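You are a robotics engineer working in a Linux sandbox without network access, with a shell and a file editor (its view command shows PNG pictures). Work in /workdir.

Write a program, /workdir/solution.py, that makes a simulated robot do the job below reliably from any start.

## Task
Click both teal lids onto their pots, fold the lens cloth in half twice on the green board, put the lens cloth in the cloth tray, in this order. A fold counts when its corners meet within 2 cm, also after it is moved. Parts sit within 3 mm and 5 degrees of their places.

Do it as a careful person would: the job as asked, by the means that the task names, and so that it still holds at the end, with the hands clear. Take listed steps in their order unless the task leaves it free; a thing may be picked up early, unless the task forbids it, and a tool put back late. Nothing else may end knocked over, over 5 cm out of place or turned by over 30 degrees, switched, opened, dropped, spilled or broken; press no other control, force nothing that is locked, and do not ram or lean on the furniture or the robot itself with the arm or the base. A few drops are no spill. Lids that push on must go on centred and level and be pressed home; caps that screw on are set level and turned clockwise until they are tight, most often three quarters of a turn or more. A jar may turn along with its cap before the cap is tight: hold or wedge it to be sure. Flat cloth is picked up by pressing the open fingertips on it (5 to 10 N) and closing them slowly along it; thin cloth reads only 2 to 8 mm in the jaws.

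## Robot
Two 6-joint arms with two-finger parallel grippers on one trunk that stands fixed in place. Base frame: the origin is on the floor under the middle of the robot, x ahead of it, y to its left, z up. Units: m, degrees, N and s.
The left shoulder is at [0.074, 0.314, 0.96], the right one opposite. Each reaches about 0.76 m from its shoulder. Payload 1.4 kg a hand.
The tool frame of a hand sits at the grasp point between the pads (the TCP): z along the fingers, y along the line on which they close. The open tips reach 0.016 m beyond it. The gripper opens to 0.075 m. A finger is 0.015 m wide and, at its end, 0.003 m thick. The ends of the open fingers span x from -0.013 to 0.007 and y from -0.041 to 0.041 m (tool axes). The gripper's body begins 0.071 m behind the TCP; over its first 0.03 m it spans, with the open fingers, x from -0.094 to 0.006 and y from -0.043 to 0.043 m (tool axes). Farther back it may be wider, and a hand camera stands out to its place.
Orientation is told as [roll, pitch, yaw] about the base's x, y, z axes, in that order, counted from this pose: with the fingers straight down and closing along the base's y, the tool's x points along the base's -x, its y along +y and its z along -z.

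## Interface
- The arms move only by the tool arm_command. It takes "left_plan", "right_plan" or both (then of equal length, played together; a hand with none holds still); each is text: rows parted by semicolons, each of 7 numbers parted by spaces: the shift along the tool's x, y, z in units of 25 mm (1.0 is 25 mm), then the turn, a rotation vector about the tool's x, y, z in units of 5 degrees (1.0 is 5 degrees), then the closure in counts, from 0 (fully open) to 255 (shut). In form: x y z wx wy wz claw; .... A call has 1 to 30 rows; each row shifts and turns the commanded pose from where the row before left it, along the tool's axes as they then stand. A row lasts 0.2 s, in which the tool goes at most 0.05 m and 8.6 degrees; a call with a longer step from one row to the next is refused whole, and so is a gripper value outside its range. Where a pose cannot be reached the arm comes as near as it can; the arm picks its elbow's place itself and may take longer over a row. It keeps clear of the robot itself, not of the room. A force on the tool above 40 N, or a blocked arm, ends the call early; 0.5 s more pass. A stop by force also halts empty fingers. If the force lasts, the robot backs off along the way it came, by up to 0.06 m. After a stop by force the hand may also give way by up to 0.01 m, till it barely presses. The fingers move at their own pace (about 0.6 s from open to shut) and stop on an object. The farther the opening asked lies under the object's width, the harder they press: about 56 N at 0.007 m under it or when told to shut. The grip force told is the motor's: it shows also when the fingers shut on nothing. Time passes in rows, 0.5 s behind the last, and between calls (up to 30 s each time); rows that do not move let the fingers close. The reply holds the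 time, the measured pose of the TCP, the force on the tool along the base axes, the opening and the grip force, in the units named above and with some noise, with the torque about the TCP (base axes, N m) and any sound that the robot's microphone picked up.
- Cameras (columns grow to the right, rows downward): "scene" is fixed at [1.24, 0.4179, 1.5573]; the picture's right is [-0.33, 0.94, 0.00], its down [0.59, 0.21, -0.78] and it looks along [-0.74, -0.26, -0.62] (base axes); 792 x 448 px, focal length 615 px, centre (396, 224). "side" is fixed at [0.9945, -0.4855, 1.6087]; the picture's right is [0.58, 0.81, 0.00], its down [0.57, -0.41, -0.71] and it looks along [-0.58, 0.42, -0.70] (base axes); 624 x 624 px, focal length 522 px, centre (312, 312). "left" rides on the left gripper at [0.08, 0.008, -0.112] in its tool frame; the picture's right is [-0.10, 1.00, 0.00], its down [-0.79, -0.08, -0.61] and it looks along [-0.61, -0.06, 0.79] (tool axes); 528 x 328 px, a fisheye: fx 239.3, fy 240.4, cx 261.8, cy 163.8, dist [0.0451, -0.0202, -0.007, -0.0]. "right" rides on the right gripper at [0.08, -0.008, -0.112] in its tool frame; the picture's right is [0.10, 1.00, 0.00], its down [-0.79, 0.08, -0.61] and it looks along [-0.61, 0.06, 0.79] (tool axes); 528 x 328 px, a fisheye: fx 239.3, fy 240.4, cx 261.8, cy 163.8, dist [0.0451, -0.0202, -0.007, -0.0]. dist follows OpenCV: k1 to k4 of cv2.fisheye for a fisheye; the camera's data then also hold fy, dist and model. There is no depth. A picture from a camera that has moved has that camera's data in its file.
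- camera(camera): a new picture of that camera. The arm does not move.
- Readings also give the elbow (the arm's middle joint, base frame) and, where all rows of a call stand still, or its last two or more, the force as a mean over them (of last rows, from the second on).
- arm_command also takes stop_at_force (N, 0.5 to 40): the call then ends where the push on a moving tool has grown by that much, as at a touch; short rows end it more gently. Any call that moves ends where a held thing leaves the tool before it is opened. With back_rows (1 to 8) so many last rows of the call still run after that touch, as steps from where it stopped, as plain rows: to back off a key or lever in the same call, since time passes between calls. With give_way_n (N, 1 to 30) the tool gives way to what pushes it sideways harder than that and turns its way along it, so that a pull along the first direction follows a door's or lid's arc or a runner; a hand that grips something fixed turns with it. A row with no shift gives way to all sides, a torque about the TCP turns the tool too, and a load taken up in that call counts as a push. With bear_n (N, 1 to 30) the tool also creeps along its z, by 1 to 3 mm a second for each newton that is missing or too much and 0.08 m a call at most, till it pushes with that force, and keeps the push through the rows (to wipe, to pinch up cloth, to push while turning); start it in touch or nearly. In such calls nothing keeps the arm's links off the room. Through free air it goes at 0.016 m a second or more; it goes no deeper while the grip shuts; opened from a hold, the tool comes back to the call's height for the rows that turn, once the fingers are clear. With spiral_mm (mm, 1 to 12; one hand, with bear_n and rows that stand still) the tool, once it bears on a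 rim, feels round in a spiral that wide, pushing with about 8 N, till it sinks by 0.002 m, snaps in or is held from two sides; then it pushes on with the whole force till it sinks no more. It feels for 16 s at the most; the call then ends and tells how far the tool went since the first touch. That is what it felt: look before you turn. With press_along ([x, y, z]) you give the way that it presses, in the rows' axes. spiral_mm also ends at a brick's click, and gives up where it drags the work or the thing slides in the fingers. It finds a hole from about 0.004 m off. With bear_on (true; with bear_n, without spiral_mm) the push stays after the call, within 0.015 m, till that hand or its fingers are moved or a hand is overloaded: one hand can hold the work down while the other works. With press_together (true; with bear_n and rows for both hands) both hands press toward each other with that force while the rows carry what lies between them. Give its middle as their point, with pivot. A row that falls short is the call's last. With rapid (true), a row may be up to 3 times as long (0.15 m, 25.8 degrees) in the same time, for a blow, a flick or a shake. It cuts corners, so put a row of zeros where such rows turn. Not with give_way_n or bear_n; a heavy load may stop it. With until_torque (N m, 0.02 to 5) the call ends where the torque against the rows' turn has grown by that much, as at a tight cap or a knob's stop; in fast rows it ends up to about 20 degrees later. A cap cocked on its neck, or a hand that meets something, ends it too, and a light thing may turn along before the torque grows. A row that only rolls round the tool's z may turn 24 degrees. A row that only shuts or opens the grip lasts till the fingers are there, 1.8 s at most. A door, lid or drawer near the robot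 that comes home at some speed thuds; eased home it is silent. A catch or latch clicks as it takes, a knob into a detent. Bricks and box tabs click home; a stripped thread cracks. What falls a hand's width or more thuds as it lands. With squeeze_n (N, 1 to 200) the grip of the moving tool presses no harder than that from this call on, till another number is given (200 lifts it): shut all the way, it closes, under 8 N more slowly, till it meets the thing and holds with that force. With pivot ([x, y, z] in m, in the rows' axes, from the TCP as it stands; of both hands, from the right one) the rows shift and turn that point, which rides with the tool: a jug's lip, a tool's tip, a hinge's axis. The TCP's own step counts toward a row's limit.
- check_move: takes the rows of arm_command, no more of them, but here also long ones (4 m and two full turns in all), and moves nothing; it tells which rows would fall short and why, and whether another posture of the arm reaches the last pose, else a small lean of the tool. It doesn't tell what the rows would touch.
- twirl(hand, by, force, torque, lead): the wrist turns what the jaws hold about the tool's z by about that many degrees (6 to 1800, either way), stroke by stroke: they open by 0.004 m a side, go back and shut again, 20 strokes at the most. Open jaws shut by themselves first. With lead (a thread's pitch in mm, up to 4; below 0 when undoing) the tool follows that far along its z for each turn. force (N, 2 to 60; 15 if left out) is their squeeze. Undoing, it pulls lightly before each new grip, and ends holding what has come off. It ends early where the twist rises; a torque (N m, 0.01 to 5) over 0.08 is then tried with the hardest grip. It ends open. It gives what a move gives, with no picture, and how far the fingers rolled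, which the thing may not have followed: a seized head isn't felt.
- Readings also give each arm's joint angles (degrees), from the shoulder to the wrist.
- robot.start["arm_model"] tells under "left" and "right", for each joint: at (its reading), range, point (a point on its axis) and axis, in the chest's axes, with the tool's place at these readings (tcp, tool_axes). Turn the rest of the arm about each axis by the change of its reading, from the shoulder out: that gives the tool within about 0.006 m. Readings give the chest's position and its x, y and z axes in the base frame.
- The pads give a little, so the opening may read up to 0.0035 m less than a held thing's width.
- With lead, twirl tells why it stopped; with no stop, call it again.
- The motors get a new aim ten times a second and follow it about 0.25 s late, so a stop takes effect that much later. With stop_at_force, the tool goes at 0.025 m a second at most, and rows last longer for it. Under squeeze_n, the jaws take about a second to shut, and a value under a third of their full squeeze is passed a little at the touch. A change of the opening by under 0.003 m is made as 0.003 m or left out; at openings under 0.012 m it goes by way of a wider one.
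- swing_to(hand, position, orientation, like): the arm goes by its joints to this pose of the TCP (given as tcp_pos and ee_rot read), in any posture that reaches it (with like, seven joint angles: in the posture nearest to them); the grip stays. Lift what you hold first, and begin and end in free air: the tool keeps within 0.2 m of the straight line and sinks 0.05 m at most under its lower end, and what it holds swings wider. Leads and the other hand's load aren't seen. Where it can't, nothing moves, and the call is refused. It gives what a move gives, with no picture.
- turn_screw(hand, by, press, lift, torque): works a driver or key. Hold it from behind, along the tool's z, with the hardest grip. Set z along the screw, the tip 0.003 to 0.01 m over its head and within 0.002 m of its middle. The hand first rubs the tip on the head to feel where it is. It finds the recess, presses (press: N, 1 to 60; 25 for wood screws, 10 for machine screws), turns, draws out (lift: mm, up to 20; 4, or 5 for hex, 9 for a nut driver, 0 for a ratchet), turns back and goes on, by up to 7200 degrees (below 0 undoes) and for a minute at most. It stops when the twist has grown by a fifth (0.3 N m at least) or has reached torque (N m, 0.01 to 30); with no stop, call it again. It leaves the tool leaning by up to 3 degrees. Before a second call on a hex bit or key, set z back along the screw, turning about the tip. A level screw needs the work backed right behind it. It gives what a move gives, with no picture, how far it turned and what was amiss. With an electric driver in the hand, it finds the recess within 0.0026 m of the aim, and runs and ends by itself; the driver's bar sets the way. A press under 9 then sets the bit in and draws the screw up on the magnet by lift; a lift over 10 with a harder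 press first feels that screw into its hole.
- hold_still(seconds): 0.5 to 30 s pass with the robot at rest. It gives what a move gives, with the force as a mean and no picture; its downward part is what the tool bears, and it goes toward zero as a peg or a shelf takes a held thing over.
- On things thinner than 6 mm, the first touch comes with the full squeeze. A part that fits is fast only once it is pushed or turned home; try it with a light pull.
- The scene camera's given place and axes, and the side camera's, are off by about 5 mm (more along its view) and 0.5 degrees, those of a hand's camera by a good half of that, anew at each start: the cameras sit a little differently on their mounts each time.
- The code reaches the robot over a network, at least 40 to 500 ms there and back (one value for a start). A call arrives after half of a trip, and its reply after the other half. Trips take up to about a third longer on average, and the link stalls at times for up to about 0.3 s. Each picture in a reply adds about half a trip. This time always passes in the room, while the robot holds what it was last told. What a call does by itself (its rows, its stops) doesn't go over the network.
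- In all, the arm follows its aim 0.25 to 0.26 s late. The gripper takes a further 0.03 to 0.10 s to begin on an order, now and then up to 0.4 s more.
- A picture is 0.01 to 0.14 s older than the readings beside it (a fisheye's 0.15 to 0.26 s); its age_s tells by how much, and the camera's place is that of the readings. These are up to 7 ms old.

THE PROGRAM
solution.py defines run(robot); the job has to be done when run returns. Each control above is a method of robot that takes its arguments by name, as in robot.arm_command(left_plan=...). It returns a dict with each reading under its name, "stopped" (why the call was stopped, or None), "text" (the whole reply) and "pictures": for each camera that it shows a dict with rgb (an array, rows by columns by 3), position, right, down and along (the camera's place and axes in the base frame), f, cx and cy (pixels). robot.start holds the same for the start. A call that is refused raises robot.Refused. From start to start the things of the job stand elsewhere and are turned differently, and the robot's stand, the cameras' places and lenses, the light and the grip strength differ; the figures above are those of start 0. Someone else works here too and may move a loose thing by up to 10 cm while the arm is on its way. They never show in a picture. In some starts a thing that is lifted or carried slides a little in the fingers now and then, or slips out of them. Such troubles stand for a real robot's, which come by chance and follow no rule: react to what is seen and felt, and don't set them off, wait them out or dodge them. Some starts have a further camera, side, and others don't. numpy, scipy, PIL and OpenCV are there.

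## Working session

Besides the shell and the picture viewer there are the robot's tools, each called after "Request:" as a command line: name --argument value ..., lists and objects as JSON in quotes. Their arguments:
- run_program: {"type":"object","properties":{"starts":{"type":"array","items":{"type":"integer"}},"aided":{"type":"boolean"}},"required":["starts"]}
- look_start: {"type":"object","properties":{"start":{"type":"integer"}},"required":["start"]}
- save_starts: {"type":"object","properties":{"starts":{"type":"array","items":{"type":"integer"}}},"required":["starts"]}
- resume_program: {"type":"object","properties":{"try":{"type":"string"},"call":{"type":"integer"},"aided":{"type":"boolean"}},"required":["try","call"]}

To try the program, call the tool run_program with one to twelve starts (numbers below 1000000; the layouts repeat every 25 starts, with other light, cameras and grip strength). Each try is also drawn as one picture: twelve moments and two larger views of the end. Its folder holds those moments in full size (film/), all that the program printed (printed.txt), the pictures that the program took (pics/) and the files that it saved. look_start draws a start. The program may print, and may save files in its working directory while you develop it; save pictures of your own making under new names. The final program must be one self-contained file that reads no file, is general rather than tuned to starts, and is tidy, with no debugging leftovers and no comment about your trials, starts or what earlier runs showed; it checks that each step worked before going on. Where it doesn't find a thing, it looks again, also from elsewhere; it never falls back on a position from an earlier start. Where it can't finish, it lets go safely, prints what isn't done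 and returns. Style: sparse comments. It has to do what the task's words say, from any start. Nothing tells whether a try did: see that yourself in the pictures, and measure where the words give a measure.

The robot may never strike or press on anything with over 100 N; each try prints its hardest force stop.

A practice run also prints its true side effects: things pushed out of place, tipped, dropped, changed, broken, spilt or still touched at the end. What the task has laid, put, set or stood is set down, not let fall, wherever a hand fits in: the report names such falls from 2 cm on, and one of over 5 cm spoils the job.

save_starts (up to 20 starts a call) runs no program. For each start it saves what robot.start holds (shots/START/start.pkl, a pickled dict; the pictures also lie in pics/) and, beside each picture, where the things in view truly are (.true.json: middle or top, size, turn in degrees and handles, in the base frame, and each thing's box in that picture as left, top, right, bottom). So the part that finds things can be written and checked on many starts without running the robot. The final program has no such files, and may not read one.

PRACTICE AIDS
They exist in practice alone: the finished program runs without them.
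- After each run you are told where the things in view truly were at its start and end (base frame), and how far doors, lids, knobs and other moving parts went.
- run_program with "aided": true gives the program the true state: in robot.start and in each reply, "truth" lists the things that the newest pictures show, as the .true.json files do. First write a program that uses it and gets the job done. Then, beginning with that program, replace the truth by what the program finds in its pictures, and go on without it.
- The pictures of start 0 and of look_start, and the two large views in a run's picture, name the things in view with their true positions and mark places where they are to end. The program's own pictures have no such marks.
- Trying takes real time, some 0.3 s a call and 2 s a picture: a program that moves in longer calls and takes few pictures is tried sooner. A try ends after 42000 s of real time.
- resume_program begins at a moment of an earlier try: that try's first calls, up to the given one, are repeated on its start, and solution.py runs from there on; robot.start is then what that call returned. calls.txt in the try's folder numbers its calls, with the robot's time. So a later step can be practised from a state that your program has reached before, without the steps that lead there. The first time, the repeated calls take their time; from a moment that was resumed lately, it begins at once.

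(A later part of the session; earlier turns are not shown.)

```bash
cd /workdir/dev && R=$(ls ../runs | tail -1); echo $R; cut -c1-420 ../runs/$R/notes.txt; W=.35 PX=330 python3 v.py crop 6 260 92_24:6-200
```

```text
092_start24
[5] t473 quarter box[160, 167] at[-81, 33] yaw19 rag4 wx[159, 163] wy[169, 163] GAP 23 rel[[5,-6],[8,4],[-2,11],[-11,-9]] open 0.26 top 34
[34] t510 scoop [[6, 3, 6], (5, 5, 0.0553, 1.0, False), (1, 5, 0.0448, 0.0, False), (-3, 5, 0.0346, 0.0, False), (-3, 5, 0.0223, 0.0, False), (0, 5, 0.0128, 3.0, False), (2, 5, 0.0049, 6.5, False), (0.0049, 6.6)] GAP 23 rel[[6,-4],[-3,5],[4,10],[-7,-10]] open 0.2 top 43 r:w0.0029
[36] t515 hang GAP 51 rel[[-1,-12,-9],[-4,-12,5],[6,35,10],[-1,-10,-6]] open 0.08 top 233 r:w0.0029
[38] t518 laid roll 32 GAP 33 rel[[0,-10],[-5,0],[1,15],[4,-5]] open 0.22 top 41 r:w0.0029
[46] t532 quarter box[164, 152] at[-77, -4] yaw-3 rag7 wx[158, 164] wy[153, 150] GAP 33 rel[[-1,-10],[-2,0],[0,16],[3,-5]] open 0.24 top 33
[76] t572 scoop [[8, 1, 6], (2, 5, 0.0329, 0.2, False), (5, 5, 0.0282, 1.4, False), (2, 5, 0.0232, 0.4, False), (0, 4, 0.0158, 0.1, False), (-4, 5, 0.013, 0.3, False), (-1, 5, 0.0041, 17.2, False), (0.0041, 17.1)] GAP 33 rel[[-2,-10],[1,2],[0,14],[2,-7]] open 0.23 top 34 r:w0.0038
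[78] t577 hang GAP 62 rel[[7,-16,-8],[4,-10,7],[-19,38,9],[8,-12,-7]] open 0.09 top 235 r:w0.0038
[80] t580 laid roll 32 GAP 64 rel[[8,-19],[3,-8],[-22,37],[11,-10]] open 0.23 top 37 r:w0.0037
[88] t594 quarter box[159, 159] at[-67, -7] yaw10 rag7 wx[158, 156] wy[166, 153] GAP 64 rel[[7,-20],[3,-7],[-22,37],[11,-11]] open 0.25 top 29
```

View /workdir/dev/s1.png

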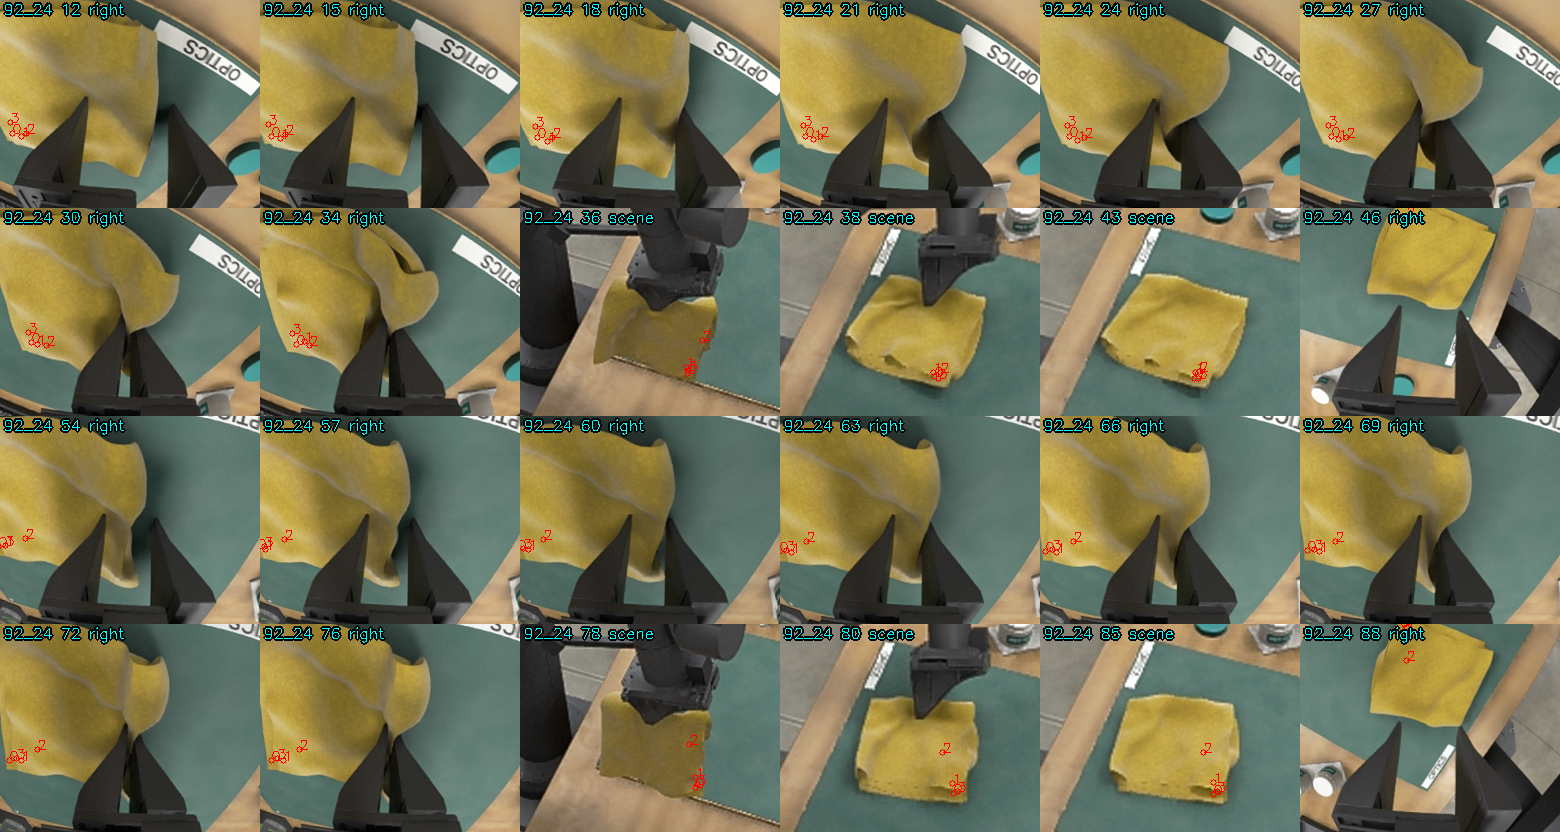

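```bash
cd /workdir/dev; ls; wc -l src/*.py; cat x; cat src/a_geo.py src/b_robot.py
```

```text
b
build.sh
c1.png
c2.png
cal
cal.pkl
cal1.py
cal2.py
col1.py
crop.py
crops.py
dl.py
lg.py
loc
s1.png
s2.png
sheet.py
show.py
src
st.py
sub.py
t1.py
t10.py
t11.py
t12.py
t13.py
t14.py
t15.py
t16.py
t17.py
t2.py
t20.py
t21.py
t22.py
t23.py
t24.py
t25.py
t26.py
t27.py
t28.py
t29.py
t3.py
t30.py
t31.py
t32.py
t33.py
t34.py
t4.py
t40.py
t5.py
t6.py
t7.py
t8.py
t9.py
top.py
truths.py
v.py
x
z.py
zz.py
   328 src/a_geo.py
   266 src/b_robot.py
    81 src/base0.py
   363 src/c_lids.py
   346 src/c_old3.py
    28 src/cam0.py
    95 src/d_old2.py
   121 src/d_old4.py
   126 src/d_see.py
    77 src/dbg.py
    60 src/dbg_old2.py
    10 src/e_a.py
     7 src/e_b.py
    10 src/e_c.py
    17 src/e_cal.py
     9 src/e_cal2.py
    15 src/e_d.py
     5 src/e_d2.py
     5 src/e_l.py
    19 src/e_l2.py
     3 src/e_p.py
   104 src/e_p0.py
   171 src/e_q.py
   220 src/e_q_old.py
     7 src/e_s.py
     8 src/e_t.py
   446 src/f_cloth.py
   181 src/f_old.py
   230 src/f_old2.py
   401 src/f_old3.py
   451 src/f_old4.py
   441 src/f_old5.py
    17 src/g_t1.py
    21 src/g_var.py
    47 src/x_util.py
  4736 total
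#!/bin/bash
cd /workdir/dev; printf 'def run(robot):\n    global LIMIT\n    arms,board=begin(robot); cl=Cloth(arms,board); %s\n' "$1" > src/e_p.py; ./b $2 e_p.py
"""Click both lids onto their pots, spread and fold the lens cloth twice, and lay it in its tray."""
import re
from itertools import combinations

import cv2
import numpy as np
from scipy import ndimage
from scipy.optimize import least_squares
from scipy.spatial.transform import Rotation

HANDS = ("left", "right")
OTHER = {"left": "right", "right": "left"}

# Sizes of the bench and of the things on it, in metres.
TABLE_Z = 0.750
BOARD_Z = 0.762
BOARD_HALF = np.array([0.17, 0.18])

# The arm's geometry; the fingertips are given in the tool frame.
BASE = {"left": np.array([0.06, 0.3, 0.96]), "right": np.array([0.06, -0.3, 0.96])}
SHOULDER, UPPER_ARM, FOREARM, WRIST, ELBOW_ZERO = 0.02, 0.264, 0.2522, 0.074, 13.77
TOOL = np.array([0.044, 0.0, 0.1667])
TIP = np.array([-0.003, 0.0, 0.016])
FULL_WIDTH = 0.075
STIFFNESS = np.array([80, 80, 80, 10, 10, 10])  # N m a radian

UP = np.array([0.0, 0.0, 1.0])
DOWN = np.diag([-1.0, 1.0, -1.0])


class Trouble(Exception):
    """A step could not be done."""


# ---------------------------------------------------------------- geometry

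def vec(*values):
    return np.array(values, float)


def norm(v):
    return np.linalg.norm(v, axis=-1)


def unit(v):
    v = np.asarray(v, float)
    return v / (norm(v)[..., None] + 1e-12)


def at(xy, z):
    return vec(xy[0], xy[1], z)


def across(v):
    return vec(-v[1], v[0])


def bearing(v):
    return np.degrees(np.arctan2(v[1], v[0]))


def toward(degrees):
    return vec(np.cos(np.radians(degrees)), np.sin(np.radians(degrees)))


def wrap(degrees, period=360):
    return (degrees + period / 2) % period - period / 2


def rot_exp(v):
    return Rotation.from_rotvec(v).as_matrix()


def rot_log(R):
    return Rotation.from_matrix(R).as_rotvec()


def rot_x(degrees):
    c, s = toward(degrees)
    return np.array([[1, 0, 0], [0, c, -s], [0, s, c]])


def rot_y(degrees):
    c, s = toward(degrees)
    return np.array([[c, 0, s], [0, 1, 0], [-s, 0, c]])


def rot_z(degrees):
    c, s = toward(degrees)
    return np.array([[c, -s, 0], [s, c, 0], [0, 0, 1]])


def nearest_rotation(M):
    u, _, v = np.linalg.svd(np.asarray(M, float))
    return u @ v


def aim(yaw, tilt=0.0):
    """Tool axes with level jaws, the fingers leaning by tilt from straight down toward yaw."""
    return rot_z(yaw) @ rot_y(-tilt) @ DOWN


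def heading(hand, p):
    return bearing(np.asarray(p)[:2] - BASE[hand][:2])


def forward(hand, q):
    """TCP pose for the joints (heading, shoulder, elbow, pitch, side, roll), and the links' ends."""
    joints = [vec(SHOULDER, 0, 0)]
    for length, angle in ((UPPER_ARM, q[1]), (FOREARM, q[1] + q[2] - ELBOW_ZERO), (WRIST, q[1] + q[2] + q[3])):
        c, s = toward(angle)
        joints.append(joints[-1] + length * vec(s, 0, c))
    turn = rot_z(q[0])
    joints = BASE[hand] + np.array(joints) @ turn.T
    R = turn @ rot_y(q[1] + q[2] + q[3] - 180) @ rot_x(q[4]) @ rot_z(-q[5]) @ DOWN
    return joints[-1] + R @ TOOL, R, joints


def inverse(hand, p, R):
    """Joints for a TCP pose, and how much farther the arm could stretch."""
    w = p - R @ TOOL - BASE[hand]
    turn = np.arctan2(w[1], w[0])
    out, side = vec(np.cos(turn), np.sin(turn), 0), vec(-np.sin(turn), np.cos(turn), 0)
    pitch = np.arctan2(R[:, 2] @ out, R[2, 2]) % (2 * np.pi)
    lean = np.arcsin(np.clip(R[:, 2] @ side, -1, 1))
    r, u = w @ out - SHOULDER - WRIST * np.sin(pitch), w[2] - WRIST * np.cos(pitch)
    span = np.hypot(r, u)
    bend = np.arccos(np.clip((span ** 2 - UPPER_ARM ** 2 - FOREARM ** 2) / (2 * UPPER_ARM * FOREARM), -1, 1))
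    shoulder = np.arctan2(r, u) - np.arctan2(FOREARM * np.sin(bend), UPPER_ARM + FOREARM * np.cos(bend))
    axis = UP * np.sin(pitch) - out * np.cos(pitch)
    roll = np.arctan2(R[:, 1] @ axis, -R[:, 0] @ axis)
    q = np.degrees([turn, shoulder, bend, pitch - shoulder - bend, lean, roll])
    return q + vec(0, 0, ELBOW_ZERO, -ELBOW_ZERO, 0, 0), UPPER_ARM + FOREARM - span


def leeway(hand, p, R):
    """Least distance from a limit of the arm, in degrees or millimetres; below 0 is out of reach."""
    q, slack = inverse(hand, p, R)
    return min(slack * 1000 - 15, 112 - q[1], 168 - q[2], 84 - abs(q[3]), 82 - abs(q[4]), 110 - abs(q[5]))


def with_tip_at(p, R):
    return p - R @ TIP, R


def pushing(hand, p, R, force):
    """The pose to ask of the soft joints so that fingertips resting in this pose push with that force."""
    if not np.any(force):
        return p, R
    q = inverse(hand, p, R)[0]
    tips = np.array([P + Q @ TIP for P, Q, _ in (forward(hand, q + d) for d in 0.01 * np.eye(7, 6))])
    levers = (tips[:6] - tips[6]) / np.radians(0.01)
    return forward(hand, q + np.degrees(levers @ force / STIFFNESS))[:2]


def between(a, b, t):
    return a[0] + (b[0] - a[0]) * t, a[1] @ rot_exp(rot_log(a[1].T @ b[1]) * t)


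def rows_needed(a, b, step, turn):
    angle = np.degrees(norm(rot_log(a[1].T @ b[1])))
    return max(1, int(np.ceil(max(norm(b[0] - a[0]) / step, angle / turn))))


class ArmModel:
    """Maps what the motors read to where the hand and its camera truly are."""

    # Joint offsets (degrees), sag (degrees a metre of lever), camera shift (mm), camera turn (degrees).
    USUAL = vec(0, 0, 0, 0, 0, 0, 1.8, 1.5, 2.2, 0, 0, 0, 0, 0, 0)
    SPREAD = vec(1.5, 1.5, 2, 3, 3, 4, 1, 1, 1, 2.5, 2.5, 2.5, 0.25, 0.25, 0.25)

    def __init__(self, hand, start):
        self.hand = hand
        self.errors = self.USUAL.copy()
        model, picture = start["arm_model"][hand], View(start["pictures"][hand])
        p, R = np.add(model["tcp"], start["chest position"]), nearest_rotation(np.transpose(model["tool_axes"]))
        self.mount = R.T @ (picture.p - p), R.T @ picture.R

    def joint_errors(self, q):
        p, R, joints = forward(self.hand, q)
        out = toward(q[0])
        shoulder, elbow, wrist, load = (x[:2] @ out for x in (*joints[:3], p - 0.1 * R[:, 2]))
        levers = vec((elbow + load) / 2 - shoulder, load - elbow, load - wrist)
        return self.errors[:6] + np.r_[0, self.errors[6:9] * levers, 0, 0]

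    def true(self, p, R):
        q = inverse(self.hand, p, R)[0]
        return forward(self.hand, q + self.joint_errors(q))[:2]

    def read(self, p, R):
        q = inverse(self.hand, p, R)[0]
        return forward(self.hand, q - self.joint_errors(q))[:2]

    def camera_mount(self):
        return self.mount[0] + self.errors[9:12] / 1000, rot_exp(np.radians(self.errors[12:])) @ self.mount[1]

    def true_tool(self, camera_p, camera_R):
        R = camera_R @ self.mount[1].T
        return self.true(camera_p - R @ self.mount[0], R)

    def true_camera(self, camera_p, camera_R):
        p, R = self.true_tool(camera_p, camera_R)
        shift, turn = self.camera_mount()
        return p + R @ shift, R @ turn


# ---------------------------------------------------------------- pictures

class View:
    """A picture with its camera."""

    def __init__(self, picture):
        self.rgb = np.ascontiguousarray(picture["rgb"])
        self.height, self.width = self.rgb.shape[:2]
        self.p = np.array(picture["position"], float)
        self.R = nearest_rotation(np.transpose([picture["right"], picture["down"], picture["along"]]))
        self.told = self.p, self.R
        self.focal = vec(picture["f"], picture.get("fy", picture["f"]))
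        self.centre = vec(picture["cx"], picture["cy"]) - 0.5
        self.fisheye = picture.get("model") == "fisheye"
        self.dist = np.array(picture.get("dist", np.zeros(4)), float)
        self.tool = None

    def bend(self, angle):
        q, k = angle * angle, self.dist
        return angle * (1 + q * (k[0] + q * (k[1] + q * (k[2] + q * k[3]))))

    def pixel(self, points):
        X = (np.asarray(points, float) - self.p) @ self.R
        if not self.fisheye:
            return X[..., :2] / np.maximum(X[..., 2:], 1e-3) * self.focal + self.centre
        r = norm(X[..., :2]) + 1e-12
        scale = self.bend(np.minimum(np.arctan2(r, X[..., 2]), 1.45)) / r
        return X[..., :2] * scale[..., None] * self.focal + self.centre

    def own_rays(self, pixels):
        m = (np.asarray(pixels, float) - self.centre) / self.focal
        if not self.fisheye:
            return unit(np.concatenate([m, np.ones_like(m[..., :1])], -1))
        r = np.minimum(norm(m), 1.35) + 1e-12
        angle = r
        for _ in range(8):
            angle = angle + r - self.bend(angle)
        return np.concatenate([unit(m) * np.sin(angle)[..., None], np.cos(angle)[..., None]], -1)

    def rays(self, pixels):
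        return self.own_rays(pixels) @ self.R.T

    def on_level(self, pixels, z):
        d = self.rays(pixels)
        return self.p + d * ((z - self.p[2]) / np.minimum(d[..., 2], -1e-3))[..., None]

    def inside(self, pixels, border=2):
        ok = np.all((pixels >= border) & (pixels <= vec(self.width, self.height) - 1 - border), -1)
        return ok & (norm((pixels - self.centre) / self.focal) < 1.08) if self.fisheye else ok

    def sample(self, image, pixels):
        pixels = np.asarray(pixels)
        return ndimage.map_coordinates(image, [pixels[..., 1], pixels[..., 0]], order=1, mode="nearest")

    def smooth(self, sigma=0.7):
        return cv2.GaussianBlur(self.rgb.astype(np.float32), (0, 0), sigma)


def hues(image):
    """Log ratios of green to red and of blue to green."""
    logs = np.log(np.asarray(image, np.float32) + 6)
    return logs[..., 1] - logs[..., 0], logs[..., 2] - logs[..., 1]


class Plan:
    """A level grid on which pictures are redrawn as seen from straight above."""

    def __init__(self, low, high, cell):
        self.low, self.cell = np.asarray(low, float), cell
        self.shape = tuple(np.ceil((np.asarray(high) - self.low) / cell).astype(int)[::-1])
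        self.xy = self.place(np.indices(self.shape)[::-1].transpose(1, 2, 0))

    def place(self, cells):
        return self.low + np.asarray(cells) * self.cell

    def index(self, xy):
        return (np.asarray(xy) - self.low) / self.cell

    def draw(self, view, image, z):
        pixels = view.pixel(np.dstack([self.xy, np.zeros(self.shape) + z])).astype(np.float32)
        return cv2.remap(image, pixels, None, cv2.INTER_LINEAR), view.inside(pixels)


def blobs(mask, least):
    """Connected parts of a mask with at least so many cells, the largest first."""
    count, labels, stats, _ = cv2.connectedComponentsWithStats(mask.astype(np.uint8))
    order = sorted(range(1, count), key=lambda k: -stats[k, 4])
    return [labels == k for k in order if stats[k, 4] >= least]


def outline(mask):
    return max(cv2.findContours(mask.astype(np.uint8), cv2.RETR_EXTERNAL, cv2.CHAIN_APPROX_NONE)[0], key=len)[:, 0]


def disc(radius):
    return cv2.getStructuringElement(cv2.MORPH_ELLIPSE, (2 * radius + 1, 2 * radius + 1))


def opened(mask, radius):
    return cv2.morphologyEx(mask.astype(np.uint8), cv2.MORPH_OPEN, disc(radius)) > 0


def closed(mask, radius):
    return cv2.morphologyEx(mask.astype(np.uint8), cv2.MORPH_CLOSE, disc(radius)) > 0


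def edge_points(view, mask, level, reach=4):
    """Sub-pixel outline of a mask where level falls, with the colours inside and outside of it."""
    points = outline(mask).astype(float)
    along = unit(np.roll(points, -4, 0) - np.roll(points, 4, 0))
    outward = np.c_[-along[:, 1], along[:, 0]]
    steps = np.arange(-reach, reach + 0.01, 0.25)
    profile = view.sample(level, points[:, None] + steps[:, None] * outward[:, None])
    middle = (profile[:, :4].mean(1) + profile[:, -4:].mean(1)) / 2
    i, n = np.maximum((profile < middle[:, None]).argmax(1), 1), np.arange(len(points))
    part = np.clip((profile[n, i - 1] - middle) / (profile[n, i - 1] - profile[n, i] + 1e-9), 0, 1)
    points = points + outward * (steps[i - 1] + 0.25 * part)[:, None]
    image = view.smooth()
    inner, outer = (np.stack([view.sample(image[..., k], points + s * reach * outward) for k in range(3)], -1)
                    for s in (-1, 1))
    keep = view.inside(points, reach)
    return points[keep], inner[keep], outer[keep]


# ---------------------------------------------------------------- the robot

class Arms:
    """Moves the hands through true poses and takes pictures with corrected cameras."""

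    def __init__(self, robot):
        self.robot = robot
        self.reply = robot.start
        self.models = {hand: ArmModel(hand, robot.start) for hand in HANDS}
        self.fixed = [name for name in robot.start["pictures"] if name not in HANDS]
        self.fixed_poses = {}
        self.asked = {hand: self.reading(hand) for hand in HANDS}
        self.opening = {hand: FULL_WIDTH if self.width(hand) > 0.07 else 0.0 for hand in HANDS}
        self.push = {hand: np.zeros(3) for hand in HANDS}
        self.heard = ""

    def reading(self, hand):
        turn = Rotation.from_euler("xyz", self.reply[hand + "_ee_rot"], degrees=True).as_matrix()
        return np.array(self.reply[hand + "_tcp_pos"], float), turn @ DOWN

    def pose(self, hand):
        return self.models[hand].true(*self.reading(hand))

    def aimed(self, hand):
        return self.models[hand].true(*self.asked[hand])

    def tip(self, hand):
        p, R = self.pose(hand)
        return p + R @ TIP

    def width(self, hand):
        return self.reply[hand + "_width"]

    def force(self, hand):
        return np.array(self.reply.get(hand + "_mean force", self.reply[hand + "_force"]), float)

    def correct(self, name, view):
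        if name in HANDS:
            view.tool = self.models[name].true_tool(*view.told)
            view.p, view.R = self.models[name].true_camera(*view.told)
        elif name in self.fixed_poses:
            view.p, view.R = self.fixed_poses[name]
        return view

    def look(self, name):
        if name in HANDS:
            # A picture is older than the readings beside it, so the soft arm has to come to rest first.
            self.reply = self.robot.hold_still(seconds=0.7)
        return self.correct(name, View(self.robot.camera(camera=name)["pictures"][name]))

    def send(self, rows, **options):
        plans = {hand + "_plan": ";".join(
            " ".join(f"{v:.4f}" for v in np.r_[shift / 0.025, np.degrees(turn) / 5])
            + f" {round(255 * (1 - opening / FULL_WIDTH))}" for shift, turn, opening in steps)
            for hand, steps in rows.items()}
        self.reply = self.robot.arm_command(**plans, **options)
        self.heard += str(self.reply.get("heard", ""))
        short = [f"out of reach in {why}" for key, why in self.reply.items() if "out of reach" in key]
        stopped = self.reply["stopped"] or (short[0] if short else None)
        for hand, steps in rows.items():
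            self.opening[hand] = steps[-1][2]
            if stopped:
                self.asked[hand], self.push[hand] = self.reading(hand), np.zeros(3)
        return stopped

    def follow(self, paths, skips=4, **options):
        """Play lists of (position, axes, opening), one row each; returns why it stopped, if it did."""
        now, steps = {hand: self.asked[hand] for hand in paths}, []
        for row in zip(*paths.values()):
            ends = {hand: self.models[hand].read(*goal[:2]) for hand, goal in zip(paths, row)}
            count = max(rows_needed(now[hand], ends[hand], 0.049, 8.4) for hand in paths)
            steps += [{hand: (*between(now[hand], ends[hand], i / count), goal[2]) for hand, goal in zip(paths, row)}
                      for i in range(1, count + 1)]
            now = ends
        now = dict(self.asked)
        for first in range(0, len(steps), 30):
            rows = {hand: [] for hand in paths}
            for step in steps[first:first + 30]:
                for hand, (P, Q, opening) in step.items():
                    p, R = now[hand]
                    rows[hand].append((R.T @ (P - p), rot_log(R.T @ Q), opening))
                    now[hand] = P, Q
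            stopped = self.send(rows, **options)
            if stopped: self.robot.say('STOP', stopped[:90], [self.width(h) for h in paths])  # DEBUG
            if not stopped:
                continue
            # The way goes on past a pose out of reach, and after a loose fold has dropped out of the jaws.
            short = stopped.startswith("out of reach")
            if short or "left the tool" in stopped and all(self.width(hand) > 0.0005 for hand in paths):
                row = int(re.search(r"\d+", stopped)[0])
                rest = steps[first + (row + 2 if short else max(row - 1, 1)):] or steps[-1:] * (row + first < len(steps))
                if rest and skips:
                    return self.follow({hand: [(*self.models[hand].true(*step[hand][:2]), step[hand][2]) for step in rest]
                                        for hand in paths}, skips - 1, **options)
                if all(norm(steps[-1][hand][0] - self.reading(hand)[0]) < 0.015 for hand in paths):
                    return None
            return stopped
        for hand in paths:
            # The commanded pose is not told, so its estimate is drawn toward the readings.
            off = norm(now[hand][0] - self.reading(hand)[0]) + 1e-6
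            self.asked[hand] = between(now[hand], self.reading(hand), max(0.25, 1 - 0.003 / off))
        return None

    def move(self, goals, step=0.04, turn=7.5, rest=0, **options):
        """Straight legs through goals, which hold for each hand a list of (position, axes[, opening])."""
        paths = {hand: [] for hand in goals}
        now = {hand: (*self.aimed(hand), self.opening[hand]) for hand in goals}
        for leg in zip(*goals.values()):
            count = max(rows_needed(now[hand], goal, step, turn) for hand, goal in zip(goals, leg))
            for hand, goal in zip(goals, leg):
                opening = goal[2] if len(goal) > 2 else now[hand][2]
                paths[hand] += [(*between(now[hand], goal, i / count), opening) for i in range(1, count + 1)]
                now[hand] = (goal[0], goal[1], opening)
        return self.follow({hand: path + path[-1:] * rest for hand, path in paths.items()}, **options)

    def go(self, hand, *goals, **options):
        return self.move({hand: goals}, **options)

    def settle(self, goals, within=0.001, tries=3):
        """Make up for what the soft joints leave the hands short of their poses."""
        for _ in range(tries):
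            rows = {}
            for hand, goal in goals.items():
                (p, R), (P, Q) = self.reading(hand), self.models[hand].read(*goal[:2])
                shift, turn = R.T @ (P - p), rot_log(R.T @ Q)
                if within < norm(shift) < 0.03:
                    rows[hand] = [(0.85 * shift, 0.6 * turn.clip(-0.05, 0.05), self.opening[hand])]
            if not rows or self.send(rows):
                break
        for hand in goals:
            self.asked[hand] = self.reading(hand)

    def grip(self, openings, rows=1, **options):
        """Change the openings evenly over so many rows, with the arms still."""
        still = np.zeros(3)
        return self.send({hand: [(still, still, w) for w in np.linspace(self.opening[hand], width, rows + 1)[1:]]
                          for hand, width in openings.items()}, **options)

    def press(self, forces, pace=1.5, rest=1):
        """Change the force with which fingertips push on what they touch, by pace newtons a row."""
        forces = {hand: np.zeros(3) + force for hand, force in forces.items()}
        count = min(28, 1 + int(max(norm(force - self.push[hand]) for hand, force in forces.items()) / pace))
        rows = {}
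        for hand, force in forces.items():
            ramp = list(np.linspace(self.push[hand], force, count + 1)) + [force] * rest
            poses = [pushing(hand, *self.asked[hand], f) for f in ramp]
            rows[hand] = [(R.T @ (P - p), rot_log(R.T @ Q), self.opening[hand])
                          for (p, R), (P, Q) in zip(poses, poses[1:])]
            self.push[hand] = force
        return self.send(rows)

    def relax(self, *hands):
        self.press({hand: 0 for hand in hands}, pace=4, rest=0)
        self.asked.update({hand: self.reading(hand) for hand in hands})

    def swing(self, goals, rest=0):
        """Go to poses along straight lines in the joints, which keeps within their ranges."""
        joints = {hand: (inverse(hand, *self.aimed(hand))[0], inverse(hand, *goal[:2])[0])
                  for hand, goal in goals.items()}

        def sweep(count):
            return {hand: [forward(hand, a + (b - a) * t)[:2] for t in np.linspace(0, 1, count + 1)]
                    for hand, (a, b) in joints.items()}

        paths = sweep(max(rows_needed(a, b, 0.045 / 8, 7.8 / 8)
                          for path in sweep(8).values() for a, b in zip(path, path[1:])))
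        openings = {hand: goal[2] if len(goal) > 2 else self.opening[hand] for hand, goal in goals.items()}
        return self.follow({hand: [(*pose, openings[hand]) for pose in path[1:] + path[-1:] * rest]
                            for hand, path in paths.items()})

    def park(self, *hands):
        """Draw hands back beside the trunk, out of the cameras' way."""
        self.swing({hand: forward(hand, vec(25 if hand == "left" else -25, -22, 118, 58, 0, 0))[:2] for hand in hands})


# ---------------------------------------------------------------- the board and calibration

BENCH = Plan((0.2, -0.8), (0.9, 0.85), 0.003)


class Board:
    half = BOARD_HALF

    def __init__(self, centre, yaw):
        self.centre, self.yaw = np.asarray(centre, float), yaw

    def local(self, xy):
        return (np.asarray(xy)[..., :2] - self.centre) @ rot_z(self.yaw)[:2, :2]

    def place(self, local):
        return self.centre + np.asarray(local) @ rot_z(self.yaw)[:2, :2].T

    def beyond(self, xy):
        return (np.abs(self.local(xy)) - self.half).max(-1)

    def height(self, xy):
        return np.where(self.beyond(xy) < 0, BOARD_Z, TABLE_Z)

    def misfit(self, p, rays):
        """Angles by which rays from p miss the board's edge."""
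        steep = np.maximum(-rays[:, 2], 0.05)
        reach = (p[2] - BOARD_Z) / steep
        return self.beyond(p + rays * reach[:, None]) / reach * np.sqrt(steep)


def rough_board(view):
    image, seen = BENCH.draw(view, view.smooth(), BOARD_Z)
    for part in blobs(opened((hues(image)[0] > 0.09) & seen, 4), 0.06 / BENCH.cell ** 2):
        centre, size, angle = cv2.minAreaRect(outline(part))
        if np.all(np.abs(np.array(size) * BENCH.cell - 0.35) < 0.06):
            return Board(BENCH.place(centre), wrap(angle, 90))
    return None


def board_edge(view, board):
    """Rays, in the camera's axes, to where the board's green top meets the wood."""
    image = view.smooth()
    grid = np.indices(image.shape[:2])[::-1].transpose(1, 2, 0)
    near = board.beyond(view.on_level(grid, BOARD_Z)) < 0.08
    parts = blobs(opened((hues(image)[0] > 0.08) & near, 1), 500)
    if not parts:
        return np.zeros((0, 3))
    points, inner, outer = edge_points(view, parts[0], image[..., 1] - image[..., 0])
    return view.own_rays(points[(hues(inner)[0] > 0.1) & (hues(outer)[0] < -0.09)][::3])


def calibrate(arms, board):
    """Fit the arms' and cameras' errors, and the board's place, to pictures of the board's edge."""
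    postures = ((8, 25, 80, 62, -16, -55), (4, 12, 105, 35, -12, -65), (0, 40, 62, 62, 0, 0),
                (-4, 22, 96, 35, 5, 68), (-12, 8, 95, 54, 21, 50), (0, 16, 88, 62, -4, 0))
    shots = []
    for hand in ("right", "left"):
        mirror = vec(1, 1, 1, 1, 1, 1) if hand == "right" else vec(-1, 1, 1, 1, -1, -1)
        for posture in postures:
            q = mirror * posture + vec(heading(hand, board.centre), 0, 0, 0, 0, 0)
            arms.swing({hand: forward(hand, q)[:2]}, rest=2)
            shots.append((hand, arms.look(hand)))
        arms.park(hand)
    fixed = [(name, arms.look(name)) for name in arms.fixed]
    edges = [board_edge(view, board) for _, view in shots + fixed]

    def unpack(x):
        for k, hand in enumerate(HANDS):
            arms.models[hand].errors = ArmModel.USUAL + ArmModel.SPREAD * x[3 + 15 * k:18 + 15 * k]
        for k, (name, view) in enumerate(fixed):
            shift, turn = x[33 + 6 * k:39 + 6 * k].reshape(2, 3)
            arms.fixed_poses[name] = (view.told[0] + view.told[1] @ (shift * vec(0.005, 0.005, 0.01)),
                                      rot_exp(np.radians(0.5 * turn)) @ view.told[1])
        return Board(board.centre + 0.02 * x[:2], board.yaw + 3 * x[2])

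    def misfits(x):
        fitted = unpack(x)
        views = [arms.correct(name, view) for name, view in shots + fixed]
        return [fitted.misfit(view.p, rays @ view.R.T) * view.focal[0] for view, rays in zip(views, edges)]

    def cost(x, scale):
        pixels = np.concatenate(misfits(x))
        return np.r_[0.35 * np.sign(pixels) * scale * np.sqrt(np.log1p((pixels / scale) ** 2)), x]

    x = np.zeros(33 + 6 * len(fixed))
    for scale in (12, 3, 1.2):
        x = least_squares(cost, x, args=(scale,), max_nfev=12, ftol=1e-3).x
    good = [len(m) > 30 and np.mean(np.abs(m) < 3) > 0.6 for m in misfits(x)]
    return unpack(x), all(sum(g for g, (name, _) in zip(good, shots) if name == hand) >= 5 for hand in HANDS)
```

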